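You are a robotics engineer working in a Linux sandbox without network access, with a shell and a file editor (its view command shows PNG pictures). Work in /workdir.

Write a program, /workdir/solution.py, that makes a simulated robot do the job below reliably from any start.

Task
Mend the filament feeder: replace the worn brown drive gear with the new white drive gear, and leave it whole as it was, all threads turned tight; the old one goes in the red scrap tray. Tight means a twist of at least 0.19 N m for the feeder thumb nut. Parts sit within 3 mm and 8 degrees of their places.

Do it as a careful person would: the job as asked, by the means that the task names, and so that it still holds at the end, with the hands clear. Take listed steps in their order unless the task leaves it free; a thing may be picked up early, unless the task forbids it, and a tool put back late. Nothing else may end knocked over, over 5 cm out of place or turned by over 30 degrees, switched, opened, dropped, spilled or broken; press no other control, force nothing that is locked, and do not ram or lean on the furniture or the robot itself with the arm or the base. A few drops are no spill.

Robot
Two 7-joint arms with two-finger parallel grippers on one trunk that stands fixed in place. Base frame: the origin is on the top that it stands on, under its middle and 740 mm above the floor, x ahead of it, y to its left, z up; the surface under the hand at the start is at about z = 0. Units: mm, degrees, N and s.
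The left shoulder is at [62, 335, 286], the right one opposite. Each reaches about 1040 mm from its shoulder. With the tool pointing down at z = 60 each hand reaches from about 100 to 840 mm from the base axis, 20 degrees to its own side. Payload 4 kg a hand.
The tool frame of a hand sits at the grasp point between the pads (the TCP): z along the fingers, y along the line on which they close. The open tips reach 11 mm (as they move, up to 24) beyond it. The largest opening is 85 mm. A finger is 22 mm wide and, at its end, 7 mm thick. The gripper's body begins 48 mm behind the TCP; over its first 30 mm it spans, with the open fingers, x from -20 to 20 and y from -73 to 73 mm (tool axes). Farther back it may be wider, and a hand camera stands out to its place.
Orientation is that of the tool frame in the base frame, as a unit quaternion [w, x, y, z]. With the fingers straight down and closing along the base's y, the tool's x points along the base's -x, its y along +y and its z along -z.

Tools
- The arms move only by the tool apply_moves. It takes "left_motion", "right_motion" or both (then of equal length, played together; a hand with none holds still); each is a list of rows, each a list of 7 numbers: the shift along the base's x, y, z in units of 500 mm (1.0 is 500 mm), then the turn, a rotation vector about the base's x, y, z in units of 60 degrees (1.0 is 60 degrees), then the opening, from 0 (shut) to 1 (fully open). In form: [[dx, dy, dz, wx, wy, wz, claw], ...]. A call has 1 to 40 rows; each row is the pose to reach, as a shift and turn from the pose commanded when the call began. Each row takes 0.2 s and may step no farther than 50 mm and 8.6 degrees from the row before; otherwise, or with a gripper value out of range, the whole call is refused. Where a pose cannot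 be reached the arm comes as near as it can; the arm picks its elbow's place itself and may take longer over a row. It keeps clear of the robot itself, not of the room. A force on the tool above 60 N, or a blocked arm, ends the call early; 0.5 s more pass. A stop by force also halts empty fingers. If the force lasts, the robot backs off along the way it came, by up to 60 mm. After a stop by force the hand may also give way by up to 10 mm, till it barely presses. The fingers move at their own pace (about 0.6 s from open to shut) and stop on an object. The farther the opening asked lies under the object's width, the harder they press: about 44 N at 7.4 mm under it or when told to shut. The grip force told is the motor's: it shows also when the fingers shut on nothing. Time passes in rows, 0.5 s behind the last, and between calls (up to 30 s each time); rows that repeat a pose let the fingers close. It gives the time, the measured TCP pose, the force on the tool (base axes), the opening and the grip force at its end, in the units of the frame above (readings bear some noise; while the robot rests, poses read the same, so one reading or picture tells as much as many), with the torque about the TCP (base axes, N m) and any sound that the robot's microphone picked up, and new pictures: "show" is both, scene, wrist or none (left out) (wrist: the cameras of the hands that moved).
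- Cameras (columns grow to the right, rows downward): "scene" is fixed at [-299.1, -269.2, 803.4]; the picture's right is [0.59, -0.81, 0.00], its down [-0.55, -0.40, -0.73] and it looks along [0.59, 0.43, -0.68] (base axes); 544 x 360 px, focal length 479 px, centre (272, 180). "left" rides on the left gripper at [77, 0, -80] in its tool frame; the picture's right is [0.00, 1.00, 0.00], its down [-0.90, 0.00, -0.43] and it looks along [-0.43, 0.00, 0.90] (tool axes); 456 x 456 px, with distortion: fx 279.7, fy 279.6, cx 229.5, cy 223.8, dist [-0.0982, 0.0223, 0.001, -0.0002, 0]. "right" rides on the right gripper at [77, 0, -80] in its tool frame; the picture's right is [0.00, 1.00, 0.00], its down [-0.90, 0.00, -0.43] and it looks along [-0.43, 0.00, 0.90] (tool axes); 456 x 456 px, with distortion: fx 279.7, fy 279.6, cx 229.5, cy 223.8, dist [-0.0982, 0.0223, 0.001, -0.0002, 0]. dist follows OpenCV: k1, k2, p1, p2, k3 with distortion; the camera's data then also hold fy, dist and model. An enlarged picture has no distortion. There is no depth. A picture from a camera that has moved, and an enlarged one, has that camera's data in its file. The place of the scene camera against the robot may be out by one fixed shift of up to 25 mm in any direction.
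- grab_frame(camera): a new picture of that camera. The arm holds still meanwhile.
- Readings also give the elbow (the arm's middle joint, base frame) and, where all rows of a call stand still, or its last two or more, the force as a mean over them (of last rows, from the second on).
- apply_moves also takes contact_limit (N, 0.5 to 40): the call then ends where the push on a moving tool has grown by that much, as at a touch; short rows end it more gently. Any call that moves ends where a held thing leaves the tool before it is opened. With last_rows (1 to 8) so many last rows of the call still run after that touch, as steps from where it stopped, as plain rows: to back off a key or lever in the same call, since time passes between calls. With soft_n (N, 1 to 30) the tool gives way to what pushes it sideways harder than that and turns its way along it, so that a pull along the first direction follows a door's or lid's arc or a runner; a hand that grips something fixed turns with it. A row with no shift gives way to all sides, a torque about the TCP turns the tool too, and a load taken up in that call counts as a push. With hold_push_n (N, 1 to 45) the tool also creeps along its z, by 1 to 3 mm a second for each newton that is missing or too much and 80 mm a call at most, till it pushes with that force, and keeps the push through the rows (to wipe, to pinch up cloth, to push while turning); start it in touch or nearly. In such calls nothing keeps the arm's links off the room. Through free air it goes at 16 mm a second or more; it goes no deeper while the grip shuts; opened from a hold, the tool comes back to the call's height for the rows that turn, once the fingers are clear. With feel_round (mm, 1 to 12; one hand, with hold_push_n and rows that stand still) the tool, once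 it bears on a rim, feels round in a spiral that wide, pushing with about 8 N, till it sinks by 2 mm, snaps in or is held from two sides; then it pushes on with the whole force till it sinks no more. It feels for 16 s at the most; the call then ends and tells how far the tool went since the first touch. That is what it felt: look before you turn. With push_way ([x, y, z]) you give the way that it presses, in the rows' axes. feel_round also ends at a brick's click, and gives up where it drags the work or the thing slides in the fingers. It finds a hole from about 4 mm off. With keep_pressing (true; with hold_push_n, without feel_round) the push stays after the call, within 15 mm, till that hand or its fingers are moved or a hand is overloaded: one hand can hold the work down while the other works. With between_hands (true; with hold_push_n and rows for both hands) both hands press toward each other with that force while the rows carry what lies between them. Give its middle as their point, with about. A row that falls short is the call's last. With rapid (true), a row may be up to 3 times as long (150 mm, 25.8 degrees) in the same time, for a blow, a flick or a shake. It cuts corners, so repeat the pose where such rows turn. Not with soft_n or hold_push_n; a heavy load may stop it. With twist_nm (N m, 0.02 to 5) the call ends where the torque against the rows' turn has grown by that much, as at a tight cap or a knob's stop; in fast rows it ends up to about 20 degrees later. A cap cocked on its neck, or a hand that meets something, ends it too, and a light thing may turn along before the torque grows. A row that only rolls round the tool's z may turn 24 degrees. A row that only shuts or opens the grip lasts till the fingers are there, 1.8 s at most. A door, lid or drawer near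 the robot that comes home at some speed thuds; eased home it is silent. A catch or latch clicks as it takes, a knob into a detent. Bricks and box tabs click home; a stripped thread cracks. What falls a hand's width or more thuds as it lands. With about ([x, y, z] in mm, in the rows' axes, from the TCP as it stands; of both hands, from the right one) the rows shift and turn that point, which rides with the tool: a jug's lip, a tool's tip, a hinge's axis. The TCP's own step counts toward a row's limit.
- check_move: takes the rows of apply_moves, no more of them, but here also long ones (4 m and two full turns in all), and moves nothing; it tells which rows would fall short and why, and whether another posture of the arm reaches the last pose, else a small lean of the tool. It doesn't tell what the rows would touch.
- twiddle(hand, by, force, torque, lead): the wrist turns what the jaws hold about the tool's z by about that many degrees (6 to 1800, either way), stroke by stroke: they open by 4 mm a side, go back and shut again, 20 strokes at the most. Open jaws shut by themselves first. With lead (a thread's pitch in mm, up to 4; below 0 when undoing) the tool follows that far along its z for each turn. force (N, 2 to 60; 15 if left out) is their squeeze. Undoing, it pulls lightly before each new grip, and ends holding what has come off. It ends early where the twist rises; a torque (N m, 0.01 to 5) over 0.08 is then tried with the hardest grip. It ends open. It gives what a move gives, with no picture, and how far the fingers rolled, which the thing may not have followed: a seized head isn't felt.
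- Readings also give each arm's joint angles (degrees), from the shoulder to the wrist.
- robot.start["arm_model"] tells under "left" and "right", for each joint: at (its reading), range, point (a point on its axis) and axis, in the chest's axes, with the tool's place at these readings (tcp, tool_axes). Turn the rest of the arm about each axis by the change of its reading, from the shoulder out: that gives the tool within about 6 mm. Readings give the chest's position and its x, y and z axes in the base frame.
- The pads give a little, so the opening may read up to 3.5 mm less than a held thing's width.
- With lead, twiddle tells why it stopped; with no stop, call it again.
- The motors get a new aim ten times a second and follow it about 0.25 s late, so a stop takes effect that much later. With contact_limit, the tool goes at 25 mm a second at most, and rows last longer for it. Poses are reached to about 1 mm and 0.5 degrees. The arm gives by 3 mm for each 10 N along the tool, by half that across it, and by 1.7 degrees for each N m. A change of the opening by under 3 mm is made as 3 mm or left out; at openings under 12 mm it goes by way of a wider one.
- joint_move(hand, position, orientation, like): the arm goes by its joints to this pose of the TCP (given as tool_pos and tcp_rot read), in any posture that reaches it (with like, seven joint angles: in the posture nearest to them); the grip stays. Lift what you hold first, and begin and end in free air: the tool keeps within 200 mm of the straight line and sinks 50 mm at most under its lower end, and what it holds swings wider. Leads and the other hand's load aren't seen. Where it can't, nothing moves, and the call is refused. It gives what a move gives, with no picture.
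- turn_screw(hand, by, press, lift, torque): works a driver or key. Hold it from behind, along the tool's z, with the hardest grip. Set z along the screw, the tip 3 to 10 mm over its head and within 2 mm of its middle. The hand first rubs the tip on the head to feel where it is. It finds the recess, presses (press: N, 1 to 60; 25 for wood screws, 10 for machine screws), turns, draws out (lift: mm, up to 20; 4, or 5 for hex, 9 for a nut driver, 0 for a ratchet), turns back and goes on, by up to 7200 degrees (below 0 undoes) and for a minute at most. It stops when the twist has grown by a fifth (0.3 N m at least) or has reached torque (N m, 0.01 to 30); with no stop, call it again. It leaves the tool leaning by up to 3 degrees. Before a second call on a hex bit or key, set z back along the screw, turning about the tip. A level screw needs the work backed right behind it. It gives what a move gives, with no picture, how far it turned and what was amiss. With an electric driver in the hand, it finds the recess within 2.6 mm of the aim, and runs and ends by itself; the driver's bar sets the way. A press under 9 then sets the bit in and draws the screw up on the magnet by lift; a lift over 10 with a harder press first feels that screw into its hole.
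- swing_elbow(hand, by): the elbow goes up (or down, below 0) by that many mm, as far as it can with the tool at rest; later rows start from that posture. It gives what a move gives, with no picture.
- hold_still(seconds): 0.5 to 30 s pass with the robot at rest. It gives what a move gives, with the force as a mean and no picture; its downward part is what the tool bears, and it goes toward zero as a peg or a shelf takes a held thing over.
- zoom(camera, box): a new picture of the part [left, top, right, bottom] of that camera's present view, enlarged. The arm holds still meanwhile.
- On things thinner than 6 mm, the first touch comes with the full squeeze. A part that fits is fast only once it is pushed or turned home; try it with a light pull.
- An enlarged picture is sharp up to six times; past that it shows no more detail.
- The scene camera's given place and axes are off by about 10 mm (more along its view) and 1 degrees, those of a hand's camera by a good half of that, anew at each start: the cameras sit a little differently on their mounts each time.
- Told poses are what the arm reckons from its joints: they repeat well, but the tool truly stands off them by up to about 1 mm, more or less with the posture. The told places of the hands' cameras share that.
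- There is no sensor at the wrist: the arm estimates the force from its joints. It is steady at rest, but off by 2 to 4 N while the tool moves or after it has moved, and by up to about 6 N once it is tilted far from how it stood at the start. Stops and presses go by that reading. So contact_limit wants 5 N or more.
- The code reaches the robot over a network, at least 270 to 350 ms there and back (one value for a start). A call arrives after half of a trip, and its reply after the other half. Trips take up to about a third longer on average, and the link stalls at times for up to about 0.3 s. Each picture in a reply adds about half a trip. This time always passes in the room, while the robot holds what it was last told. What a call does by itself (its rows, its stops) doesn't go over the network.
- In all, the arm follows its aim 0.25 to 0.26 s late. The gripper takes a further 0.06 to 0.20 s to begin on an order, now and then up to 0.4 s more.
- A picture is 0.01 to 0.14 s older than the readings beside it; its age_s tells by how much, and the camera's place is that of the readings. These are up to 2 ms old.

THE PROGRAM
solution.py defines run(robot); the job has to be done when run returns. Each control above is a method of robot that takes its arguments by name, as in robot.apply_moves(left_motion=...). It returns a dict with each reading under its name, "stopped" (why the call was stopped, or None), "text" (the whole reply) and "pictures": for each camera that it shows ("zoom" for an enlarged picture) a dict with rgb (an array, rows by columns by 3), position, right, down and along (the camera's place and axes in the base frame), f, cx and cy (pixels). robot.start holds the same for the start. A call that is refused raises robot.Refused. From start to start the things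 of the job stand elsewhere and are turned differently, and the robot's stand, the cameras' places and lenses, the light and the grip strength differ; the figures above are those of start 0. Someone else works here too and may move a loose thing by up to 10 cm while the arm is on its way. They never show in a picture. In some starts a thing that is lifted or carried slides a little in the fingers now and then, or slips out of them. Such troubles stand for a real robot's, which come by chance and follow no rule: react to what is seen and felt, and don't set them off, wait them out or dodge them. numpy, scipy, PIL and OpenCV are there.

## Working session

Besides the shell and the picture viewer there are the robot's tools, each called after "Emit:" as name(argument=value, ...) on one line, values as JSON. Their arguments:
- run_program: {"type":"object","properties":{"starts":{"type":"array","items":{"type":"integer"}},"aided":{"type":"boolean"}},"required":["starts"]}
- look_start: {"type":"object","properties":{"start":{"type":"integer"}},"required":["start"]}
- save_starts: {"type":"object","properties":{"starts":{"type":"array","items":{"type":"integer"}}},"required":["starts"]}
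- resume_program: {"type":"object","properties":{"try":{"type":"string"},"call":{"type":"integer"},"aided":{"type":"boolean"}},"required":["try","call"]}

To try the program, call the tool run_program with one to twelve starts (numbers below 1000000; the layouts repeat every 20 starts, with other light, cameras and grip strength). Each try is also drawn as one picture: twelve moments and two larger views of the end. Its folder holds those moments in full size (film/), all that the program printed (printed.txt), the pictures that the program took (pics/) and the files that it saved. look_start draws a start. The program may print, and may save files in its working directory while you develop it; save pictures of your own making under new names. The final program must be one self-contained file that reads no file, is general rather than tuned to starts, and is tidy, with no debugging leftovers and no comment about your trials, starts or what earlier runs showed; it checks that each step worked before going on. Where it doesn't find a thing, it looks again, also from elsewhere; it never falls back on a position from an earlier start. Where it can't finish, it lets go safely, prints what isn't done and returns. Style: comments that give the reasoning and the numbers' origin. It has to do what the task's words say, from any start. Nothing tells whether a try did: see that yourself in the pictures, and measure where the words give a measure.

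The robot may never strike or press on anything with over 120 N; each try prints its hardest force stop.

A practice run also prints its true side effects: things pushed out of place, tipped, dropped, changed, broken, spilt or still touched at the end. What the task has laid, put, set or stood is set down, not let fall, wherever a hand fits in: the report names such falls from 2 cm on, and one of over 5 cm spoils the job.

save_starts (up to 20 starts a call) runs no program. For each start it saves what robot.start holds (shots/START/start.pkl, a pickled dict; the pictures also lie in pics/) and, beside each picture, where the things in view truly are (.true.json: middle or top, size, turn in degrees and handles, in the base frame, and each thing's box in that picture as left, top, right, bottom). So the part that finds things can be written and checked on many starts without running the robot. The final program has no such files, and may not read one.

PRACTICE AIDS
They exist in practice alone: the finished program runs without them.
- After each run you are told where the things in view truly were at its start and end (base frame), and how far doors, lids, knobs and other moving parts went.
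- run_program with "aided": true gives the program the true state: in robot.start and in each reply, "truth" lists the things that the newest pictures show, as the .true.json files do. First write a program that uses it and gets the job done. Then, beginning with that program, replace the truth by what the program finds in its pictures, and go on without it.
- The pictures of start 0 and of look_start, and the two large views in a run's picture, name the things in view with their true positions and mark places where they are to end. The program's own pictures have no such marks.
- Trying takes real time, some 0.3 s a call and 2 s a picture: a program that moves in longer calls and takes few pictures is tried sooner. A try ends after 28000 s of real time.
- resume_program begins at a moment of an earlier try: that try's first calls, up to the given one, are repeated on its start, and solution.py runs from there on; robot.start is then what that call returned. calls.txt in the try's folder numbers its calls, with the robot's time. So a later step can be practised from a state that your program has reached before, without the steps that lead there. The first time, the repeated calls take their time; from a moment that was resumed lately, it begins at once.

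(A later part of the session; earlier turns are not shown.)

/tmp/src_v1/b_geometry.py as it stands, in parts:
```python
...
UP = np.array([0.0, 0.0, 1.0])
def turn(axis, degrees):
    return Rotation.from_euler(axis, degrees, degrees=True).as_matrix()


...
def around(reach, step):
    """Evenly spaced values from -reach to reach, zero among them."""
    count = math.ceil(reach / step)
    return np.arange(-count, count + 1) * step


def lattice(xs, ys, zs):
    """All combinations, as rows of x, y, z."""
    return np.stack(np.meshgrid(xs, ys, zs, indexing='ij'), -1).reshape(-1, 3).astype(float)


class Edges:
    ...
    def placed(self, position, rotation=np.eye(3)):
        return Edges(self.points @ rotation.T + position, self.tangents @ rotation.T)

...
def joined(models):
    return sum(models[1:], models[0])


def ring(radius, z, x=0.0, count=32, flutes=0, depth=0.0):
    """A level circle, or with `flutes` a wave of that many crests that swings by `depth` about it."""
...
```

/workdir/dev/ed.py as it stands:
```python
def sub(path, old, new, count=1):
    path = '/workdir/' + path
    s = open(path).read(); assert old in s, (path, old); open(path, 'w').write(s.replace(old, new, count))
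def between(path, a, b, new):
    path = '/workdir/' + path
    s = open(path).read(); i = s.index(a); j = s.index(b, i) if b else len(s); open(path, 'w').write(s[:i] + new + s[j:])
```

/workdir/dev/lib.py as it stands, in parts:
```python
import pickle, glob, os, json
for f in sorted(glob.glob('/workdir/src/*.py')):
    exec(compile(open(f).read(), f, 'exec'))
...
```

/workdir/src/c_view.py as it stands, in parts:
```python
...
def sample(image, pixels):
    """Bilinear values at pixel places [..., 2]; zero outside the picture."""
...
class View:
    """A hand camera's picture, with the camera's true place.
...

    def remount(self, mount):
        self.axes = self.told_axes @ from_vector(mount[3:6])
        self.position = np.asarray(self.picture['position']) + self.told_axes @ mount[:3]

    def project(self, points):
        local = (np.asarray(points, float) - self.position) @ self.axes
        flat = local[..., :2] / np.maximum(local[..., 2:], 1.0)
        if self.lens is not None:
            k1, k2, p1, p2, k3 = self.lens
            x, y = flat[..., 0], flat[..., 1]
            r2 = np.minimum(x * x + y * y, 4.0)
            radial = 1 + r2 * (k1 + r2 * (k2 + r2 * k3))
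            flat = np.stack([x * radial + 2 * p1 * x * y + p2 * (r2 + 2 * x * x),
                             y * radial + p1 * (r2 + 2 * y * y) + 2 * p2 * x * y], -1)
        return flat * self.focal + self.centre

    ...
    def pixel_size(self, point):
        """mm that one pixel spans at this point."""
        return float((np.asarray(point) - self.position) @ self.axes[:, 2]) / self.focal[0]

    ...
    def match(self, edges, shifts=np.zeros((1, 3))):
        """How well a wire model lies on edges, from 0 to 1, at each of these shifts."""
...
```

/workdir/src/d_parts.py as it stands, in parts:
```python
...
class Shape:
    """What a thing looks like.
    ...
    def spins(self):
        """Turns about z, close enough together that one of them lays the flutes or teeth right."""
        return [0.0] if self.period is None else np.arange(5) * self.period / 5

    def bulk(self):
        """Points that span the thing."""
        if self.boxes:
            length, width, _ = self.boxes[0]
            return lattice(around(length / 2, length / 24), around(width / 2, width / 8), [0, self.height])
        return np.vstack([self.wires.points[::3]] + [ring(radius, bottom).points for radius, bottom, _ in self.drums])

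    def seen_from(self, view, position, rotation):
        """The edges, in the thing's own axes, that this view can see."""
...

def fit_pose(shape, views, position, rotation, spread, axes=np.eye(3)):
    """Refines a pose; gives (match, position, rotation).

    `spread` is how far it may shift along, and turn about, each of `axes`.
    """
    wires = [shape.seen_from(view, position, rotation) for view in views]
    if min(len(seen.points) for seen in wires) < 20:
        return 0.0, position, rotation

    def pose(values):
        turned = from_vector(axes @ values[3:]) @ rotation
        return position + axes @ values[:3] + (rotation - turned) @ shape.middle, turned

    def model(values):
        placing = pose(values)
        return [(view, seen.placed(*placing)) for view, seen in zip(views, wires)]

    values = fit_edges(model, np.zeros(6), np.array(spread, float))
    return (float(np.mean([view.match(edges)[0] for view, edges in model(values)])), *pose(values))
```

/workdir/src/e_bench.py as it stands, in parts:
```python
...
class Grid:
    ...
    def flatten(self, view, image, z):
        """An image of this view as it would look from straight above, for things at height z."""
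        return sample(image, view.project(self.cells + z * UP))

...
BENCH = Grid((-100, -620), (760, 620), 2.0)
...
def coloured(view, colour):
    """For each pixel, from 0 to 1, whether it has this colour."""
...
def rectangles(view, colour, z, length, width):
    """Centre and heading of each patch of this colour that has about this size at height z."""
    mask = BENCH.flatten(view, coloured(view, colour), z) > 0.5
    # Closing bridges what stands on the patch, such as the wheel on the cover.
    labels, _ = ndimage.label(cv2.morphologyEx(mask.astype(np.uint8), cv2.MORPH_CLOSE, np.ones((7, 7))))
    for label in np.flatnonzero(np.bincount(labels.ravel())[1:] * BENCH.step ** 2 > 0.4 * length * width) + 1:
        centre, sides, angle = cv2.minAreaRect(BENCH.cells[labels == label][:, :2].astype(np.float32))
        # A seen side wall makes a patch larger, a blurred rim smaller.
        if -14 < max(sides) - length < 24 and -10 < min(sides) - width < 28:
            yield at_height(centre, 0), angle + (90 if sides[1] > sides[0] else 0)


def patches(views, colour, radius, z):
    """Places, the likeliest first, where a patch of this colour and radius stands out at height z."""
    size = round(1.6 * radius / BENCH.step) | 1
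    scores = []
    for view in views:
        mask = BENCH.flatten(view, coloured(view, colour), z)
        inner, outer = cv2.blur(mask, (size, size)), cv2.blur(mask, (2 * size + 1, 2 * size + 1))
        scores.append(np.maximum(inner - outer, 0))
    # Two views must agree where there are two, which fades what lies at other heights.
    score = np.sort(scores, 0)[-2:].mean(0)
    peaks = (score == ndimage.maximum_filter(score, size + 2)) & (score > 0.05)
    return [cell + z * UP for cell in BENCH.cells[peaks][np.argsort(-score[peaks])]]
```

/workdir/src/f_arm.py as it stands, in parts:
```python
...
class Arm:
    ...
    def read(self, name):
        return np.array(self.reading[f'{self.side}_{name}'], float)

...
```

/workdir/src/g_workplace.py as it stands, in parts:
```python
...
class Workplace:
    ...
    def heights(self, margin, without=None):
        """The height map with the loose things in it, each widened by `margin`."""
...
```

```bash
cd /workdir; awk '($1>330 && $1<440) || ($1>965 && $1<1420)' runs/023_start102/log.txt | grep -v -E "= travel|check:|swing" | cut -c1-250
```

```text
  341.2 c109   twiddle {'hand': 'right', 'by': -1800, 'force': 15, 'lead': -1.0} [234.3, 272.1, 112.9] w 37.4 F [1.8, 0.3, -1.8] T [-0.03, 0.47, -0.1] ['fingers rolled: -720.0']
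  344.0 c112   = accept True thumb nut by the wheel m0.67 mid [235.0, 270.68, 92.27] R(h118.2 t0.0) TRUE [([235.0, 272.0, 92.0], -100.0, 0), ([235.0, 128.0, 86.0], -90.0, 0)]
  364.8 c114   twiddle {'hand': 'right', 'by': -1800, 'force': 15, 'lead': -1.0} [235.1, 272.5, 119.6] w 24.8 F [0.7, 0.0, -1.7] T [-0.07, 0.17, -0.14] ['fingers rolled: -180.0', 'stopped: it has come off its thread and is still held']
  364.8 c114   lift
  366.1 c116     = measure_hold True thumb nut by the wheel [0.37, 0.37] mid [-0.3, 0.05, 24.34] lean -1.2 w 24.8 F 41 m0 2.66 TRUEHOLD [1.6, -0.4, 22.4] tilt 0
  366.1 c116   set_down .
  374.2 c119     apply_moves {} [138.3, 161.0, 132.4] w 0.0 F [1.2, 1.4, -1.9] T [-0.15, 0.18, -0.11] ['heard: thud', 'stopped in row 20 (right hand): the held thing left the tool; the commanded pose is now the measured one']
  374.2 c119     TROUBLE stopped in row 20 (right hand): the held thing left the tool; the commanded pose is now the measured one
  374.2 c119 free_hand
  375.6 c120 take_off thumb nut by the wheel
  375.6 c120   locate thumb nut by the wheel
  378.9 c124     = accept False thumb nut by the wheel m0.06 mid [143.66, 168.84, 7.0] R(h132.7 t0.0)
  382.1 c127     = whole [138.3, 143.1, 250.3] [73.0, 26.0, -12.0, 83.0, 6.0, 71.0, 4.0]
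  386.9 c130     = whole [123.9, 168.8, 249.7] [92.0, 29.0, 16.0, 79.0, -8.0, 73.0, -106.0]
  386.9 c130     search thumb nut by the wheel .
  393.2 c134       = accept False thumb nut by the wheel m0.13 mid [196.63, 116.98, 7.0] R(h119.1 t0.0)
  401.2 c145       = accept False thumb nut by the wheel m0.08 mid [100.57, 289.31, 7.0] R(h121.3 t0.0)
  405.3 c149       = accept False thumb nut by the wheel m0.11 mid [187.01, 229.05, 7.0] R(h117.3 t0.0)
  409.5 c153       = accept False thumb nut by the wheel m0.13 mid [187.76, 280.54, 7.0] R(h129.7 t0.0)
  409.5 c153     survey False
  420.7 c159       = whole [340.3, -379.3, 330.2] [12.0, -4.0, 20.0, 106.0, 2.0, 78.0, 138.0]
  423.7 c162       = whole [309.5, -159.2, 329.7] [32.0, -0.0, -3.0, 103.0, 0.0, 78.0, 135.0]
  428.1 c166       = whole [269.9, 40.2, 329.5] [53.0, 17.0, -10.0, 83.0, 3.0, 81.0, 117.0]
  430.8 c169       = whole [239.9, 224.9, 329.1] [68.0, 41.0, -10.0, 44.0, 6.0, 96.0, 105.0]
  438.6 c173       = whole [380.6, 160.2, 330.5] [64.0, 41.0, 21.0, 44.0, -14.0, 97.0, -30.0]
  969.8 c417     apply_moves {'contact_limit': 6.5} [234.6, 199.2, 99.0] w 39.9 F [0.7, 0.0, 0.1] T [-0.18, 0.23, -0.07] touch
  969.8 c417   = slide_on foot [234.57, 199.37, 73.97]
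  975.2 c422   = accept True gear cover m0.66 mid [234.24, 199.3, 79.93] R(h89.9 t0.0)
  975.2 c422 STEP 10
  975.2 c422 put_on thumb nut by the gear
  975.2 c422   locate thumb nut by the gear
  980.2 c426     = accept True thumb nut by the gear m0.38 mid [229.76, 40.42, 7.0] R(h106.9 t0.0)
  988.1 c430   TROUBLE the fingers did not get the thumb nut by the gear
  988.1 c430 free_hand
  990.2 c431 put_on thumb nut by the gear
  990.2 c431   locate thumb nut by the gear
  993.4 c435     = accept False thumb nut by the gear m0.03 mid [229.99, 30.65, 7.0] R(h118.2 t0.0)
  996.5 c438     = whole [229.9, 23.6, 250.3] [64.0, 15.0, -0.0, 100.0, 0.0, 65.0, 26.0]
 1001.5 c441     = whole [215.2, 48.3, 249.7] [84.0, 17.0, 22.0, 98.0, -7.0, 66.0, -90.0]
 1001.5 c441     search thumb nut by the gear .
 1008.0 c445       = accept True thumb nut by the gear m0.40 mid [294.08, 6.5, 7.0] R(h107.9 t0.0)
 1016.4 c451   = measure_hold True thumb nut by the gear [0.57] mid [0.78, -0.01, 21.5] lean -0.9 w 24.8 F 40 m0 3.26
 1016.4 c451   = grip post [234.74, 126.72, 0.0]
 1016.4 c451   lift
 1019.7 c454     = measure_hold True thumb nut by the gear [0.68] mid [0.79, -0.01, 20.85] lean 0.2 w 24.8 F 41 m0 3.21
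 1019.7 c454   slide_on thumb nut by the gear
 1025.7 c459     = measure_hold True thumb nut by the gear [0.64] mid [0.79, -0.01, 20.88] lean 0.1 w 24.8 F 41 m0 3.29
 1031.5 c463     apply_moves {'contact_limit': 6.5} [235.0, 126.3, 112.9] w 24.8 F [1.5, -1.4, -1.4] T [0.28, 0.36, -0.07] touch
 1031.5 c463   = slide_on foot [234.88, 127.04, 85.02]
 1093.0 c464   twiddle {'hand': 'right', 'by': 900, 'force': 15, 'lead': 1.0, 'torque': 0.3} [234.7, 127.3, 111.2] w 37.4 F [0.4, 0.9, -1.8] T [-0.13, 0.12, -0.16] ['fingers rolled: 900.0']
 1095.8 c467   = accept True thumb nut by the gear m0.66 mid [234.74, 126.72, 89.5] R(h106.6 t0.0)
 1169.0 c469   twiddle {'hand': 'right', 'by': 900, 'force': 15, 'lead': 1.0, 'torque': 0.3} [235.5, 128.0, 107.4] w 37.4 F [1.2, -0.8, -2.3] T [0.08, 0.28, -0.12] ['fingers rolled: 900.0']
 1171.7 c472   = accept True thumb nut by the gear m0.66 mid [234.74, 126.72, 87.1] R(h105.7 t0.0)
 1213.0 c474   twiddle {'hand': 'right', 'by': 900, 'force': 15, 'lead': 1.0, 'torque': 0.3} [235.3, 127.7, 107.1] w 37.4 F [-0.1, 0.1, -1.2] T [-0.01, 0.17, -0.14] ['fingers rolled: 351.0', 'stopped: the twist at the wrist rose to the torque asked f
 1215.8 c477   = accept True thumb nut by the gear m0.62 mid [234.74, 126.72, 86.26] R(h106.3 t0.0)
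 1233.0 c481   twiddle {'hand': 'right', 'by': 90, 'force': 60, 'lead': 1.0, 'torque': 0.45} [234.5, 127.8, 106.6] w 37.4 F [2.4, 1.0, -1.9] T [-0.16, 0.46, -0.19] ['fingers rolled: 1.0', 'stopped: the twist at the wrist rose to the torque asked for'
 1240.5 c486   = accept True thumb nut by the gear m0.65 mid [234.74, 126.72, 85.89] R(h117.6 t0.0)
 1240.5 c486 STEP 11
 1240.5 c486 put_on thumb nut by the wheel
 1240.5 c486   locate thumb nut by the wheel
 1244.1 c490     = accept True thumb nut by the wheel m0.41 mid [168.08, 172.95, 7.0] R(h131.4 t0.0)
 1255.7 c497   = measure_hold False thumb nut by the wheel [0.07, 0.09] mid [-0.5, 0.0, 21.4] lean -0.2 w 24.8 F 40 m0 3.29 TRUEHOLD [-0.6, 0.1, 21.4] tilt 180
 1255.7 c497   = grip post [235.0, 270.68, 0.0]
 1255.7 c497   lift
 1260.3 c500     = measure_hold False thumb nut by the wheel [0.07, 0.1] mid [-0.5, 0.0, 21.4] lean -0.2 w 24.8 F 41 m0 3.29 TRUEHOLD [-0.4, -0.4, 21.5] tilt 180
 1260.3 c500     TROUBLE the thumb nut by the wheel does not sit in the fingers as it should
 1260.3 c500 free_hand
 1264.0 c501   set_down .
 1271.1 c507     = measure_hold True thumb nut by the wheel [0.48, 0.48] mid [-0.49, 0.0, 25.36] lean 0.1 w 24.8 F 41 m0 3.05 TRUEHOLD [-0.0, -0.1, 21.5] tilt 180
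 1277.7 c510     apply_moves {'contact_limit': 6.5} [129.4, 170.8, 28.6] w 24.8 F [1.3, -1.6, 0.2] T [0.1, 0.28, -0.1] touch
 1280.6 c512 put_on thumb nut by the wheel
 1280.6 c512   locate thumb nut by the wheel
 1284.4 c516     = accept True thumb nut by the wheel m0.43 mid [129.27, 169.07, 7.0] R(h-138.9 t0.0) TRUE [([130.0, 171.0, 7.0], -29.0, 180), ([235.0, 128.0, 86.0], -101.0, 0)]
 1293.1 c522   = measure_hold False thumb nut by the wheel [0.21, 0.24] mid [-0.07, -0.0, 21.3] lean 0.2 w 24.8 F 41 m0 3.05 TRUEHOLD [0.9, 0.5, 21.3] tilt 180
 1293.1 c522   = grip post [235.0, 270.68, 0.0]
 1293.1 c522   lift
 1297.7 c525     = measure_hold True thumb nut by the wheel [0.35, 0.34] mid [-0.05, 0.0, 26.6] lean -1.3 w 24.8 F 41 m0 3.23 TRUEHOLD [1.3, 0.4, 21.2] tilt 180
 1297.7 c525   slide_on thumb nut by the wheel
 1304.9 c530     = measure_hold True thumb nut by the wheel [0.35, 0.35] mid [-0.05, -0.0, 27.05] lean -2.0 w 24.8 F 41 m0 3.25 TRUEHOLD [1.6, 0.2, 21.4] tilt 180
 1312.1 c534   = slide_on foot [235.26, 270.11, 75.67]
 1333.5 c535   twiddle {'hand': 'right', 'by': 900, 'force': 15, 'lead': 1.0, 'torque': 0.3} [235.1, 272.8, 113.8] w 14.7 F [2.6, 0.8, -0.4] T [-0.13, 0.43, -0.2] ['fingers rolled: 190.0', 'stopped: the grip shut on nothing']
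 1336.5 c538   = accept False thumb nut by the wheel m0.22 mid [235.0, 270.68, 86.07] R(h-138.0 t0.0) TRUE [([235.0, 272.0, 86.0], 134.0, 180), ([235.0, 128.0, 86.0], -101.0, 0)]
 1336.5 c538   TROUBLE the thumb nut by the wheel is not on its stud
 1336.5 c538 free_hand
 1338.7 c539 put_on thumb nut by the wheel
 1338.7 c539   locate thumb nut by the wheel
 1341.6 c543     = accept False thumb nut by the wheel m0.20 mid [235.0, 270.68, 89.98] R(h-137.8 t0.0) TRUE [([235.0, 272.0, 86.0], 134.0, 180), ([235.0, 128.0, 86.0], -101.0, 0)]
 1343.9 c546     = whole [236.1, 252.3, 250.3] [65.0, 46.0, -21.0, 50.0, 15.0, 86.0, 9.0]
 1349.0 c549     = whole [219.8, 279.2, 249.3] [76.0, 49.0, 3.0, 42.0, -3.0, 89.0, -105.0]
 1349.0 c549     search thumb nut by the wheel .
 1355.4 c553       = accept False thumb nut by the wheel m0.11 mid [207.73, 281.32, 7.0] R(h-123.5 t0.0) TRUE [([235.0, 272.0, 86.0], 134.0, 180), ([235.0, 128.0, 86.0], -101.0, 0)]
 1359.6 c557       = accept False thumb nut by the wheel m0.13 mid [273.06, 274.36, 7.0] R(h-139.3 t0.0) TRUE [([235.0, 272.0, 86.0], 134.0, 180), ([235.0, 128.0, 86.0], -101.0, 0)]
 1364.1 c561       = accept False thumb nut by the wheel m0.14 mid [272.53, 125.61, 7.0] R(h-135.1 t0.0) TRUE [([235.0, 272.0, 86.0], 134.0, 180), ([235.0, 128.0, 86.0], -101.0, 0)]
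 1368.5 c565       = accept False thumb nut by the wheel m0.10 mid [278.33, 235.8, 7.0] R(h-135.8 t0.0) TRUE [([235.0, 272.0, 86.0], 134.0, 180), ([235.0, 128.0, 86.0], -101.0, 0)]
 1368.5 c565     survey False
 1377.9 c570       = whole [339.7, -380.6, 329.4] [-10.0, -3.0, 0.0, 105.0, 0.0, 78.0, 140.0]
 1380.9 c573       = whole [309.6, -159.8, 330.3] [11.0, -0.0, -22.0, 102.0, -0.0, 78.0, 137.0]
 1385.2 c577       = whole [269.2, 39.5, 329.8] [38.0, 19.0, -32.0, 83.0, 10.0, 82.0, 110.0]
 1388.0 c580       = whole [239.7, 225.8, 329.6] [62.0, 42.0, -29.0, 44.0, 20.0, 97.0, 98.0]
 1395.5 c584       = whole [378.9, 160.6, 330.1] [57.0, 40.0, 2.0, 44.0, -1.0, 96.0, -36.0]
 1398.5 c587       = whole [410.2, -80.1, 330.0] [39.0, 16.0, 5.0, 83.0, -2.0, 80.0, -24.0]
 1403.9 c591       = whole [419.9, -330.9, 329.8] [15.0, 7.0, 17.0, 95.0, -2.0, 78.0, 3.0]
 1403.9 c591     search thumb nut by the wheel .
 1410.5 c595       = accept False thumb nut by the wheel m0.15 mid [272.61, 248.72, 7.0] R(h-134.9 t0.0) TRUE [([235.0, 272.0, 86.0], 134.0, 180), ([235.0, 128.0, 86.0], -101.0, 0)]
 1410.5 c607       TROUBLE the hand has no room there or does not reach
 1419.9 c611       = accept False thumb nut by the wheel m0.08 mid [245.4, 111.8, 7.0] R(h-135.6 t0.0) TRUE [([235.0, 272.0, 86.0], 134.0, 180), ([235.0, 128.0, 86.0], -101.0, 0)]
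```

```bash
cd /workdir; awk '($1>690 && $1<765)' runs/023_start105/log.txt | cut -c1-250 | head -50; grep -h "not down" -B3 runs/023_start118/log.txt runs/023_start111/log.txt | cut -c1-220
```

```text
  691.0 c226     = travel ([290.0, 19.66, 32.32] 89.80 0.00) J [42.0, 39.0, -21.0, 111.0, 24.0, 34.0, 12.0]
  692.2 c228     = measure_hold True thrust bearing [0.73] mid [0.41, -0.01, 22.95] lean -0.1 w 22.1 F 49 m0 0.19 TRUEHOLD [0.3, 0.4, 23.2] tilt 0
  697.2 c231     apply_moves {'contact_limit': 6.5} [289.8, 19.7, 26.6] w 22.1 F [-1.5, 0.9, 1.5] T [0.08, -0.27, -0.13] touch
  698.6 c232 STEP 6
  698.6 c232 scrap
  698.6 c232   locate brown drive gear
  702.0 c235     = travel ([134.44, 29.73, 165.0] 89.80 0.00) J [56.0, 22.0, -30.0, 113.0, 14.0, 50.0, -3.0]
  703.3 c237     = accept True brown drive gear m0.41 mid [134.44, 29.73, 50.0] R(h90.0 t0.0) TRUE [([135.0, 29.0, 50.0], -90.0, 0)]
  706.5 c239   = travel ([134.44, 29.73, 82.0] 89.80 0) J [59.0, 29.0, -25.0, 118.0, 20.0, 37.0, -9.0]
  711.2 c243   = measure_hold True brown drive gear [0.27, 0.27] mid [-0.17, 0.02, 31.8] lean -1.0 w 18.8 F 49 m0 0.24 TRUEHOLD [0.1, 0.4, 31.8] tilt 0
  711.2 c243   = grip post [134.67, 29.54, 0.0]
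  711.2 c243   lift
  718.2 c246     = measure_hold True brown drive gear [0.34] mid [-0.17, 0.02, 31.96] lean 0.0 w 18.8 F 49 m0 0.45 TRUEHOLD [0.1, 0.1, 32.0] tilt 0
  718.2 c246   locate scrap tray
  724.3 c249     = travel ([252.89, -395.48, 178.0] 89.80 0.00) J [-3.0, -4.0, 15.0, 138.0, 2.0, 46.0, 107.0]
  725.6 c251     = accept True scrap tray m0.61 mid [249.47, -350.58, 14.0] R(h-90.2 t0.0) TRUE [([250.0, -350.0, 14.0], -90.0, 0)]
  725.6 c251   set_down .
  725.6 c252     check: right hand would fall short: row 2, 3, 4 (row 2: joint 4 at its end (1 is at the shoulder); short by 24.0 mm and 0.0 degrees; no clear posture reaches the last 
  725.6 c253     check: right hand would fall short: row 2, 3, 4 (row 2: joint 4 at its end (1 is at the shoulder); short by 25.0 mm and 7.0 degrees; no clear posture reaches the last 
  725.6 c254     check: right hand would fall short: row 2, 3, 4 (row 2: joint 4 at its end (1 is at the shoulder); short by 24.0 mm and 7.0 degrees; no clear posture reaches the last 
  725.6 c255     check: right hand would fall short: row 3, 4, 5 (row 3: joint 4 at its end (1 is at the shoulder); short by 30.0 mm and 17.0 degrees; no clear posture reaches the last
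  725.6 c256     check: right hand would fall short: row 3, 4, 5 (row 3: joint 4 at its end (1 is at the shoulder); short by 30.0 mm and 17.0 degrees; no clear posture reaches the last
  725.6 c257     check: right hand would fall short: row 3, 4, 5 (row 3: joint 4 at its end (1 is at the shoulder); short by 22.0 mm and 19.0 degrees; no clear posture reaches the last
  725.6 c258     check: right hand would fall short: row 4, 5, 6 (row 4: joint 4 at its end (1 is at the shoulder); short by 22.0 mm and 24.0 degrees; no clear posture reaches the last
  725.6 c259     check: right hand would fall short: row 6, 7, 8, 9 (row 6: joint 4 at its end (1 is at the shoulder); short by 4.0 mm and 4.0 degrees; no clear posture reaches the las
  725.6 c260     check: right hand would fall short: row 5, 6, 7 (row 5: joint 4 at its end (1 is at the shoulder); short by 21.0 mm and 29.0 degrees; no clear posture reaches the last
  725.6 c261     check: right hand would fall short: row 6, 7, 8 (row 6: joint 4 at its end (1 is at the shoulder); short by 20.0 mm and 40.0 degrees; no clear posture reaches the last
  725.6 c262     check: right hand would fall short: row 5, 6, 7 (row 5: joint 4 at its end (1 is at the shoulder); short by 20.0 mm and 34.0 degrees; no clear posture reaches the last
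  725.6 c262     TROUBLE the hand has no room there or does not reach
  725.6 c262 free_hand
  731.3 c263   set_down .
  734.8 c266     = travel ([330.0, -469.62, 53.96] 89.80 0.00) J [-17.0, 25.0, 13.0, 132.0, -14.0, 24.0, 132.0]
  736.2 c268     = measure_hold True brown drive gear [0.35] mid [-0.17, 0.02, 32.06] lean 0.0 w 18.8 F 48 m0 0.68 TRUEHOLD [0.1, 0.0, 31.7] tilt 0
  741.0 c271     apply_moves {'contact_limit': 6.5} [330.5, -469.8, 47.9] w 18.8 F [-1.6, 0.5, 2.2] T [-0.02, -0.3, -0.05] touch
  743.8 c273 scrap
  743.8 c273   locate brown drive gear
  745.7 c275     = travel ([330.62, -547.51, 142.0] 89.80 0.00) J [-26.0, 19.0, 16.0, 119.0, -8.0, 43.0, 137.0]
  747.0 c277     = accept True brown drive gear m0.59 mid [330.41, -470.22, 16.0] R(h99.9 t0.0) TRUE [([330.0, -470.0, 16.0], -92.0, 0)]
  749.8 c279   = travel ([330.41, -470.22, 48.0] 89.80 0) J [-18.0, 26.0, 12.0, 132.0, -14.0, 22.0, 132.0]
  754.3 c283   = measure_hold True brown drive gear [0.34] mid [0.42, 0.07, 31.6] lean -0.5 w 18.8 F 49 m0 0.46 TRUEHOLD [0.3, 0.3, 31.6] tilt 1
  754.3 c283   = grip post [134.67, 29.54, 0.0]
  754.3 c283   lift
  757.6 c286     = measure_hold True brown drive gear [0.35] mid [0.42, 0.07, 31.67] lean -0.1 w 18.8 F 49 m0 0.56 TRUEHOLD [0.4, 0.1, 31.0] tilt 1
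  757.6 c286   locate scrap tray
  761.8 c289     = travel ([249.9, -395.84, 178.0] 89.80 0.00) J [-5.0, -4.0, 14.0, 138.0, 1.0, 46.0, 107.0]
  763.1 c291     = accept True scrap tray m0.61 mid [249.81, -350.33, 14.0] R(h-90.1 t0.0) TRUE [([250.0, -350.0, 14.0], -90.0, 0)]
  763.1 c291   set_down .
  763.1 c292     check: right hand would fall short: row 2, 3, 4 (row 2: joint 4 at its end (1 is at the shoulder); short by 24.0 mm and 0.0 degrees; no clear posture reaches the last 
  763.1 c293     check: right hand would fall short: row 2, 3, 4 (row 2: joint 4 at its end (1 is at the shoulder); short by 25.0 mm and 7.0 degrees; no clear posture reaches the last 
  763.1 c294     check: right hand would fall short: row 2, 3, 4 (row 2: joint 4 at its end (1 is at the shoulder); short by 31.0 mm and 10.0 degrees; no clear posture reaches the last
  878.7 c355   = slide_on foot [185.23, 49.1, 74.03]
  881.9 c358   = travel ([185.24, 49.11, 165.0] 89.96 0.00) J [54.0, 24.0, -24.0, 107.0, 12.0, 51.0, 6.0]
  883.3 c360   = accept True gear cover m0.67 mid [185.24, 49.11, 81.93] R(h89.7 t0.0) TRUE [([185.0, 50.0, 80.0], -90.0, 0)]
  883.3 c360   TROUBLE the gear cover is not down on its seat
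--
  859.9 c315   = slide_on foot [235.12, 131.86, 35.41]
  863.9 c318   = travel ([234.9, 130.65, 165.0] 90.12 0.00) J [58.0, 34.0, -18.0, 89.0, 11.0, 59.0, 11.0]
  865.3 c320   = accept True white drive gear m0.47 mid [234.9, 130.65, 51.51] R(h35.8 t0.0) TRUE [([235.0, 129.0, 50.0], 84.0, 0)]
  865.3 c320   TROUBLE the white drive gear is not down on its seat
```

View /workdir/runs/023_start105/film.png

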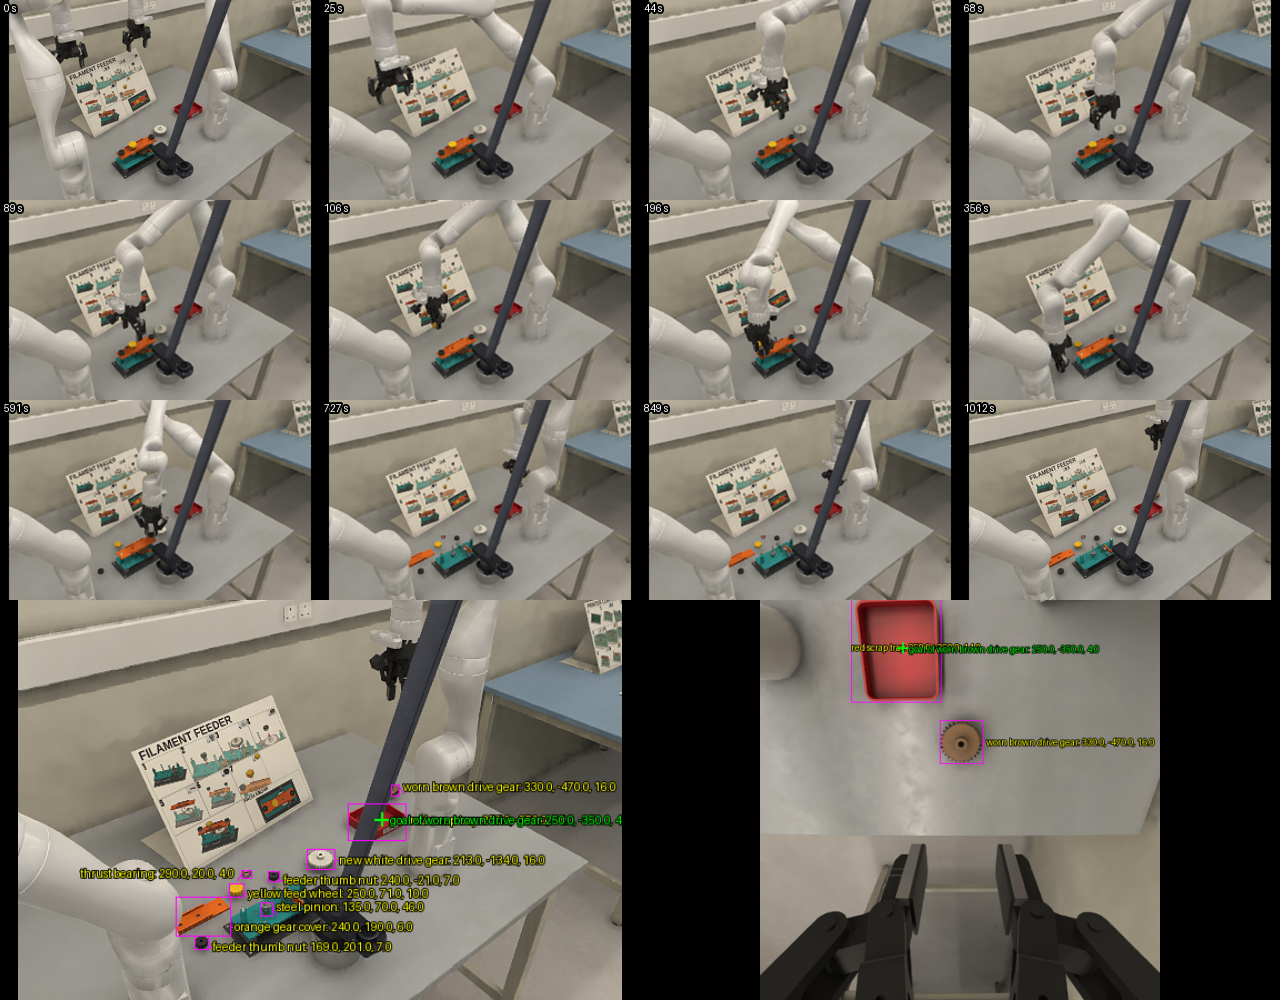

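```bash
cd /workdir; python3 - <<'E'
import pickle
P=pickle.load(open('runs/023_start102/pics.pkl','rb'))
for n,p,t in P:
    if n in (490,497,516,522):
        print(n,list(p),[x for x in (t or []) if 'nut' in x['name']])
import cv2,numpy as np
ims=[p[list(p)[0]]['rgb'] for n,p,t in P if n in (426,445,451,490,497,516,522,525)]
ims=[cv2.resize((255*(i/255.)**0.6).astype('uint8'),(320,320)) for i in ims]
cv2.imwrite('pics/a.png',np.vstack([np.hstack(ims[:4]),np.hstack(ims[4:8])])[...,::-1])
E
grep STEP runs/023_start118/log.txt
```

```text
490 ['zoom'] []
497 ['zoom'] [{'name': 'feeder thumb nut', 'centre': [168.0, 173.0, 7.0], 'size': [25.0, 25.0, 14.0], 'yaw': -119.0, 'tilt': 180, 'foot_top_z': [0.0, 14.0]}, {'name': 'feeder thumb nut', 'centre': [235.0, 128.0, 86.0], 'size': [25.0, 25.0, 14.0], 'yaw': -101.0, 'tilt': 0, 'foot_top_z': [79.0, 93.0]}]
516 ['zoom'] [{'name': 'feeder thumb nut', 'centre': [130.0, 171.0, 7.0], 'size': [25.0, 25.0, 14.0], 'yaw': -29.0, 'tilt': 180, 'foot_top_z': [0.0, 14.0]}, {'name': 'feeder thumb nut', 'centre': [235.0, 128.0, 86.0], 'size': [25.0, 25.0, 14.0], 'yaw': -101.0, 'tilt': 0, 'foot_top_z': [79.0, 93.0]}]
522 ['zoom'] [{'name': 'feeder thumb nut', 'centre': [130.0, 170.0, 7.0], 'size': [25.0, 25.0, 14.0], 'yaw': -29.0, 'tilt': 180, 'foot_top_z': [0.0, 14.0]}, {'name': 'feeder thumb nut', 'centre': [235.0, 128.0, 86.0], 'size': [25.0, 25.0, 14.0], 'yaw': -101.0, 'tilt': 0, 'foot_top_z': [79.0, 93.0]}]
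    0.0 c000 STEP 0
   84.2 c063 STEP 1
  118.6 c087 STEP 2
  369.3 c124 STEP 3
  618.8 c163 STEP 4
  652.5 c187 STEP 5
  711.5 c230 STEP 6
  755.0 c262 STEP 7
  793.1 c290 STEP 8
  848.5 c333 STEP 9
  891.7 c369 STEP 10
 1141.5 c417 STEP 11
 1392.0 c467 STEP 12
```

View /workdir/pics/a.png

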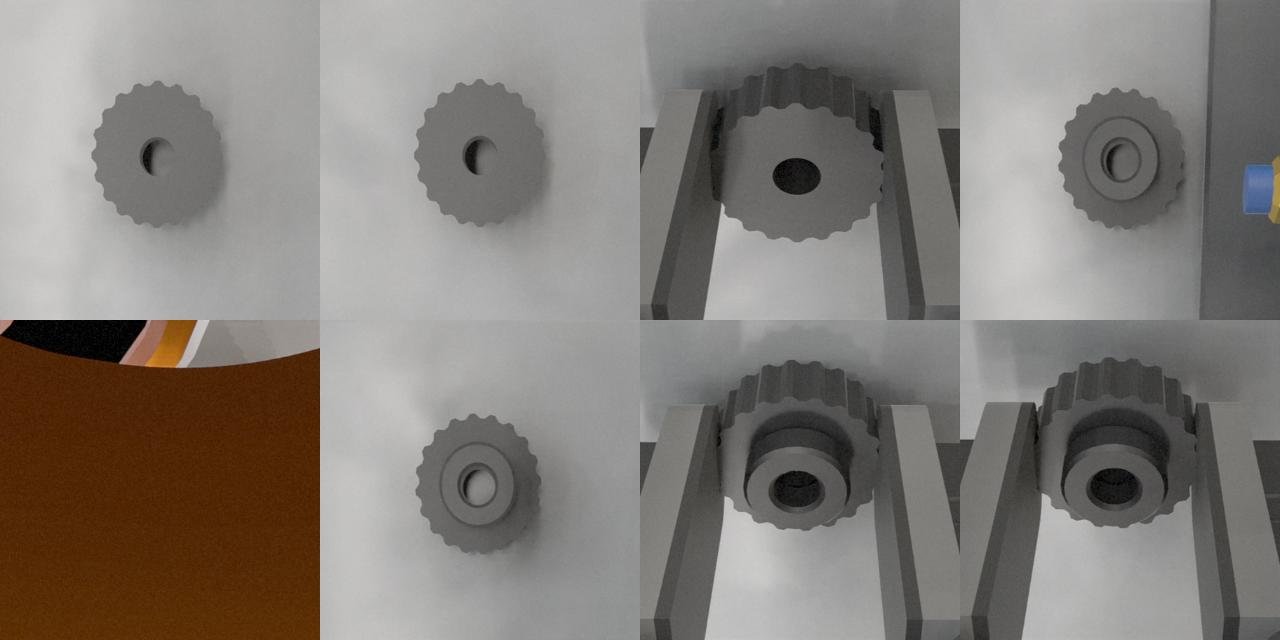

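```bash
cd /workdir; for s in 104 110 111 112 113 115 116 118 119; do grep -h -E "hold_push_n" runs/023_start$s/log.txt | sed -E 's/ +/ /g; s/apply_moves //; s/T \[.*\] (touch|\[)/\1/' | cut -c1-130; done; echo; for s in 104 110 111 112 113 115 116 118 119; do grep -h -E "= slide_on foot" runs/023_start$s/log.txt | sed -E 's/.*, ([0-9.]+)\]/\1/' | tr '\n' ' '; echo; done; grep -h "twiddle.*'lead': 1.0" runs/023_start1{04,10,11}/log.txt | sed -E 's/ +/ /g; s/twiddle .*lead.: 1.0,//' | cut -c1-190
```

```text
 878.3 c355 {'hold_push_n': 25} [235.3, 30.0, 103.4] w 10.8 F [-1.5, -6.3, 24.2] touch
 891.7 c365 {'hold_push_n': 45} [235.4, 30.4, 97.2] w 11.2 F [-2.7, -12.0, 45.6] touch
 1473.1 c525 {'hold_push_n': 25} [235.6, 71.3, 128.0] w 10.8 F [-0.2, -7.2, 25.6] touch
 1487.0 c535 {'hold_push_n': 45} [235.6, 71.2, 127.3] w 11.5 F [-2.1, -12.0, 44.8] ['heard: snap']
 889.2 c341 {'hold_push_n': 25} [235.6, 128.9, 108.8] w 11.2 F [-1.4, -8.8, 25.3] touch
 904.6 c352 {'hold_push_n': 45} [235.5, 129.9, 96.9] w 11.5 F [-3.1, -14.2, 45.3] touch
 1491.2 c508 {'hold_push_n': 25} [235.4, 168.6, 127.3] w 10.5 F [-2.7, -10.8, 24.2] ['heard: snap']
 925.6 c362 {'hold_push_n': 25} [235.2, 130.9, 101.9] w 10.9 F [-0.5, -5.9, 23.9] touch
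 939.3 c372 {'hold_push_n': 45} [235.3, 131.1, 97.4] w 10.9 F [-3.3, -12.9, 45.2] touch
 1539.8 c540 {'hold_push_n': 25} [235.2, 171.4, 127.6] w 11.2 F [-2.1, -8.7, 24.9] ['heard: snap']
 877.3 c339 {'hold_push_n': 25} [185.3, 130.5, 98.0] w 10.4 F [-0.9, -7.0, 24.8] touch
 1460.8 c500 {'hold_push_n': 25} [185.5, 170.6, 128.9] w 10.4 F [-0.3, -7.8, 25.9] touch
 1475.5 c511 {'hold_push_n': 45} [185.4, 170.4, 127.9] w 11.2 F [-1.3, -15.2, 45.7] ['heard: snap']
 852.0 c325 {'hold_push_n': 25} [234.5, 130.8, 103.6] w 11.3 F [-2.3, -4.9, 24.8] touch
 866.3 c335 {'hold_push_n': 45} [235.1, 131.9, 97.5] w 11.5 F [-4.0, -11.5, 44.3] touch
 1451.7 c494 {'hold_push_n': 25} [234.7, 170.5, 127.8] w 10.8 F [-3.0, -8.9, 25.0] ['heard: snap']
 857.9 c337 {'hold_push_n': 25} [185.4, 181.9, 104.4] w 10.6 F [-1.5, -7.5, 26.0] touch
 871.0 c347 {'hold_push_n': 45} [185.2, 183.0, 97.2] w 11.0 F [-3.1, -12.1, 44.8] touch
 1456.3 c508 {'hold_push_n': 25} [184.8, 220.9, 128.2] w 10.6 F [-1.9, -7.0, 24.5] touch
 1470.4 c519 {'hold_push_n': 45} [184.8, 221.5, 127.1] w 11.0 F [-2.6, -15.9, 44.8] ['heard: snap']
 824.5 c344 {'hold_push_n': 25} [235.4, 29.1, 102.7] w 10.7 F [-0.9, -6.6, 24.2] touch
 838.3 c354 {'hold_push_n': 45} [236.0, 28.1, 97.0] w 11.3 F [-4.2, -12.6, 43.7] touch
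 1433.9 c532 {'hold_push_n': 25} [235.2, 70.0, 128.0] w 11.3 F [-0.9, -7.9, 25.0] touch
 1448.0 c543 {'hold_push_n': 45} [236.1, 69.5, 127.1] w 11.6 F [-2.6, -13.4, 45.1] ['heard: snap']
 839.0 c323 {'hold_push_n': 25} [185.5, 29.0, 97.4] w 10.7 F [-3.2, -6.4, 24.8] touch
 1433.5 c496 {'hold_push_n': 25} [186.9, 69.6, 127.2] w 10.7 F [-1.2, -4.7, 25.5] ['heard: snap']
 854.3 c331 {'hold_push_n': 25} [185.5, 128.9, 97.1] w 11.2 F [-4.5, -9.6, 22.2] touch
 1478.9 c516 {'hold_push_n': 25} [185.2, 168.7, 127.2] w 11.2 F [-2.2, -7.2, 24.1] ['heard: snap']

33.85 74.46 74.39 85.02 85.07 86.28 
33.94 76.41 74.53 84.96 84.75 85.44 
35.41 74.97 74.11 84.46 84.65 85.71 
34.07 74.18 74.45 84.9 84.05 85.23 
34.15 76.87 73.94 84.43 84.44 85.09 
34.17 76.42 74.12 85.6 84.07 85.79 
33.43 75.17 74.37 85.0 84.83 85.32 
33.92 72.3 74.03 85.31 84.61 85.24 
33.55 75.04 74.02 84.98 85.23 85.55 
 1028.7 c427  'torque': 0.3} [235.1, -21.7, 111.2] w 37.5 F [1.6, -1.0, 1.1] T [0.26, 0.21, -0.09] ['fingers rolled: 900.0']
 1093.2 c432  'torque': 0.3} [234.7, -22.2, 108.4] w 37.5 F [1.3, 0.0, 1.3] T [0.0, 0.21, 0.01] ['fingers rolled: 780.0']
 1149.1 c437  'torque': 0.3} [234.8, -21.6, 108.1] w 37.5 F [1.2, -0.5, 0.4] T [-0.05, 0.29, 0.05] ['fingers rolled: 476.0', 'stopped: the twist at the wrist rose to the torque asked for']
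 1171.3 c442  'torque': 0.45} [234.9, -21.9, 106.1] w 37.2 F [2.0, -0.6, 0.8] T [0.07, 0.26, -0.07] ['fingers rolled: 59.0', 'stopped: the twist at the wrist rose to the torque asked for']
 1273.7 c472  'torque': 0.3} [235.1, 122.7, 110.0] w 37.5 F [1.2, -0.7, 1.0] T [-0.01, 0.12, -0.08] ['fingers rolled: 900.0']
 1352.5 c479  'torque': 0.3} [235.0, 122.5, 108.3] w 37.5 F [1.3, -0.9, 0.3] T [0.11, -0.04, 0.01] ['fingers rolled: 900.0']
 1404.5 c484  'torque': 0.3} [234.7, 122.3, 106.5] w 37.2 F [1.5, -1.1, 0.2] T [0.32, 0.26, 0.14] ['fingers rolled: 351.0', 'stopped: the twist at the wrist rose to the torque asked for']
 1423.4 c489  'torque': 0.45} [234.5, 123.3, 105.4] w 36.3 F [1.8, -0.9, 0.2] T [0.16, 0.32, -0.04] ['fingers rolled: 21.0', 'stopped: the twist at the wrist rose to the torque asked for']
 1045.2 c411  'torque': 0.3} [235.1, 78.0, 110.9] w 37.5 F [0.3, -0.1, 0.9] T [-0.08, 0.1, 0.06] ['fingers rolled: 900.0']
 1121.2 c416  'torque': 0.3} [235.1, 78.0, 108.3] w 37.5 F [0.1, -1.5, -0.8] T [0.11, 0.07, 0.24] ['fingers rolled: 900.0']
 1165.5 c421  'torque': 0.3} [235.2, 77.9, 107.7] w 37.5 F [-0.4, -0.6, -0.7] T [0.06, -0.1, 0.12] ['fingers rolled: 336.0', 'stopped: the twist at the wrist rose to the torque asked for']
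 1185.3 c427  'torque': 0.45} [235.4, 77.6, 107.6] w 37.5 F [-0.2, 0.2, -0.2] T [-0.15, -0.03, 0.13] ['fingers rolled: 1.0', 'stopped: the twist at the wrist rose to the torque asked for']
 1284.4 c454  'torque': 0.3} [235.0, 222.1, 111.2] w 37.5 F [-0.3, -0.9, -0.3] T [0.05, -0.19, 0.1] ['fingers rolled: 900.0']
 1361.6 c460  'torque': 0.3} [234.8, 222.0, 109.3] w 37.5 F [0.0, -0.9, -0.8] T [0.06, 0.01, 0.15] ['fingers rolled: 900.0']
 1406.6 c465  'torque': 0.3} [235.2, 222.0, 107.4] w 37.5 F [-0.1, -0.8, -0.3] T [-0.12, -0.02, 0.09] ['fingers rolled: 342.0', 'stopped: the twist at the wrist rose to the torque asked for'
 1436.3 c470  'torque': 0.45} [235.1, 221.9, 107.6] w 37.5 F [0.3, 0.0, -0.8] T [-0.04, 0.06, 0.16] ['fingers rolled: 62.0', 'stopped: the twist at the wrist rose to the torque asked for']
 1079.3 c435  'torque': 0.3} [235.0, 79.0, 110.9] w 37.6 F [0.8, 1.2, -0.1] T [-0.35, 0.06, 0.19] ['fingers rolled: 900.0']
 1146.1 c442  'torque': 0.3} [235.2, 78.9, 107.6] w 37.6 F [2.3, 0.5, -1.2] T [-0.37, 0.28, 0.05] ['fingers rolled: 760.0']
 1203.6 c447  'torque': 0.3} [235.9, 78.1, 106.3] w 37.6 F [0.6, 0.9, -0.2] T [-0.22, -0.06, 0.08] ['fingers rolled: 482.0', 'stopped: the twist at the wrist rose to the torque asked for']
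 1222.4 c453  'torque': 0.45} [235.3, 78.7, 106.3] w 37.6 F [0.6, 0.3, -0.2] T [-0.12, -0.08, 0.01] ['fingers rolled: 1.0', 'stopped: the twist at the wrist rose to the torque asked for']
 1329.7 c484  'torque': 0.3} [235.1, 222.8, 110.1] w 37.6 F [1.5, 0.0, 0.6] T [-0.08, 0.1, -0.01] ['fingers rolled: 900.0']
 1395.9 c491  'torque': 0.3} [234.7, 222.6, 108.0] w 37.6 F [1.8, 1.1, -0.8] T [-0.37, 0.05, 0.2] ['fingers rolled: 740.0']
 1455.0 c497  'torque': 0.3} [235.6, 222.3, 104.9] w 37.1 F [0.7, 1.0, -1.6] T [-0.25, -0.01, 0.26] ['fingers rolled: 502.0', 'stopped: the twist at the wrist rose to the torque asked for']
 1485.8 c502  'torque': 0.45} [234.6, 223.2, 107.9] w 37.6 F [2.3, 1.0, -0.3] T [-0.2, 0.2, 0.16] ['fingers rolled: 62.0', 'stopped: the twist at the wrist rose to the torque asked for']
```

```bash
cd /workdir; cat dev/ed.py; cp -r src /tmp/src_v1; cat > /tmp/p1.py <<'E'
exec(open('/workdir/dev/ed.py').read())
S='/workdir/src/'
# ---- views
sub(S+'c_view.py', """    def remount(self, mount):
        self.axes =""", """    def remount(self, mount):
        self.mount = mount
        self.axes =""")
sub(S+'c_view.py', """    def project(self, points):
""", """    def reduced(self, scale):
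        \"\"\"This view with fewer pixels.\"\"\"
        rgb = cv2.resize(self.rgb, None, fx=scale, fy=scale, interpolation=cv2.INTER_AREA)
        lengths = {key: scale * self.picture[key] for key in ('f', 'fy', 'cx', 'cy') if key in self.picture}
        return View(dict(self.picture, rgb=rgb, **lengths), self.mount)

    def project(self, points):
""")
# ---- parts
sub(S+'d_parts.py', """    def bulk(self):""", """    def attitudes(self):
        \"\"\"Rotations that cover all the ways in which the thing may come to lie.\"\"\"
        if self.boxes:
            return [turn('z', yaw) @ turn('y', pitch) @ turn('x', roll)
                    for yaw in range(0, 180, 5) for pitch in (0, -15, 15) for roll in (0, -25, 25)]
        return [turn('z', yaw) @ turn('y', tipped) for tipped in range(0, 181, 15)
                for yaw in np.linspace(0, 360, 1 + int(23 * math.sin(math.radians(tipped))), endpoint=False)]

    def blurred(self):
        \"\"\"The thing as a coarse picture shows it: flutes and teeth melt into plain rims.\"\"\"
        if self.boxes:
            return self
        widest = max(self.drums)[0]
        rims = [ring((radius + self.radius) / 2 if radius == widest else radius + 0.3, z, count=24)
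                for radius, bottom, top in self.drums for z in (bottom, top)]
        return Shape(joined(rims), self.height, self.drums)

    def bulk(self):""")
sub(S+'d_parts.py', """def fit_pose(shape""", """def any_pose(shape, views, near):
    \"\"\"The pose of a thing that lies any way up within some 20 mm of a point; gives (match, position, rotation).

    Each attitude is first tried in coarse pictures, where the thing is 24 pixels across.
    \"\"\"
    plain, pixel = shape.blurred(), min(shape.radius, 40) / 12
    coarse = [view.reduced(min(1.0, view.pixel_size(near) / pixel)) for view in views]
    steps = around(20, pixel)
    level, space = lattice(steps, steps, [0]), lattice(steps, steps, around(24, 1.5 * pixel))
    # To a view, a shift upward looks like a level shift away from the camera, so one level search serves all heights.
    sights = [near - view.position for view in coarse]
    lookups = [((space - np.outer(space[:, 2] / sight[2], sight))[:, :2] - steps[0]).T / pixel for sight in sights]
    guesses = []
    for rotation in shape.attitudes():
        foot, total = near - rotation @ shape.middle, 0
        for view, lookup in zip(coarse, lookups):
            scores = view.match(plain.seen_from(view, foot, rotation).placed(foot, rotation), level)
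            total = total + ndimage.map_coordinates(scores.reshape(len(steps), -1), lookup, order=1)
        guesses.append((total.max(), foot + space[total.argmax()], rotation))
    fits = []
    for _, position, rotation in sorted(guesses, key=lambda guess: -guess[0])[:6]:
        spread = [3, 3, 3, 8, 8, 8]
        _, position, rotation = fit_pose(plain, coarse, position, rotation, spread)
        finer = [view.reduced(min(1.0, 2.5 * view.pixel_size(near) / pixel)) for view in views]
        _, position, rotation = max((fit_pose(shape, finer, position, rotation @ turn('z', spin), spread)
                                     for spin in shape.spins()[::2]), key=lambda fit: fit[0])
        fits.append(fit_pose(shape, views, position, rotation, spread))
    return max(fits, key=lambda fit: fit[0])


def fit_pose(shape""")
# ---- bench
sub(S+'e_bench.py', """for things at height z.\"\"\"
        return sample(image, view.project(self.cells + z * UP))""", """for things at height z (one for all cells, or one each).\"\"\"
        return sample(image, view.project(self.cells + np.multiply.outer(z, UP)))""")
between(S+'e_bench.py', "def patches(", "    size = round(1.6", '''def patches(views, colour, radius, z, open_cells):
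    """Places, the likeliest first, where a patch of this colour and radius stands out at the cells' heights z."""
''')
sub(S+'e_bench.py', "mask = BENCH.flatten(view, coloured(view, colour), z)\n        inner", "mask = BENCH.flatten(view, coloured(view, colour), z) * open_cells\n        inner")
sub(S+'e_bench.py', "    return [cell + z * UP for cell in BENCH.cells[peaks][np.argsort(-score[peaks])]]", "    return (BENCH.cells[peaks] + np.outer(z[peaks], UP))[np.argsort(-score[peaks])]")
E
python3 /tmp/p1.py; tail -18 src/e_bench.py
```

```text
def sub(path, old, new, count=1):
    path = '/workdir/' + path
    s = open(path).read(); assert old in s, (path, old); open(path, 'w').write(s.replace(old, new, count))
def between(path, a, b, new):
    path = '/workdir/' + path
    s = open(path).read(); i = s.index(a); j = s.index(b, i) if b else len(s); open(path, 'w').write(s[:i] + new + s[j:])
        centre, sides, angle = cv2.minAreaRect(BENCH.cells[labels == label][:, :2].astype(np.float32))
        # A seen side wall makes a patch larger, a blurred rim smaller.
        if -14 < max(sides) - length < 24 and -10 < min(sides) - width < 28:
            yield at_height(centre, 0), angle + (90 if sides[1] > sides[0] else 0)


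def patches(views, colour, radius, z):
    """Places, the likeliest first, where a patch of this colour and radius stands out at height z."""
    size = round(1.6 * radius / BENCH.step) | 1
    scores = []
    for view in views:
        mask = BENCH.flatten(view, coloured(view, colour), z)
        inner, outer = cv2.blur(mask, (size, size)), cv2.blur(mask, (2 * size + 1, 2 * size + 1))
        scores.append(np.maximum(inner - outer, 0))
    # Two views must agree where there are two, which fades what lies at other heights.
    score = np.sort(scores, 0)[-2:].mean(0)
    peaks = (score == ndimage.maximum_filter(score, size + 2)) & (score > 0.05)
    return [cell + z * UP for cell in BENCH.cells[peaks][np.argsort(-score[peaks])]]Traceback (most recent call last):
  File "/tmp/p1.py", line 4, in <module>
    sub(S+'c_view.py', """    def remount(self, mount):
    ~~~^^^^^^^^^^^^^^^^^^^^^^^^^^^^^^^^^^^^^^^^^^^^^^^^
            self.axes =""", """    def remount(self, mount):
            ^^^^^^^^^^^^^^^^^^^^^^^^^^^^^^^^^^^^^^^^^^^^^^^^
            self.mount = mount
            ^^^^^^^^^^^^^^^^^^
            self.axes =""")
            ^^^^^^^^^^^^^^^
  File "<string>", line 3, in sub
FileNotFoundError: [Errno 2] No such file or directory: '/workdir//workdir/src/c_view.py'
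```

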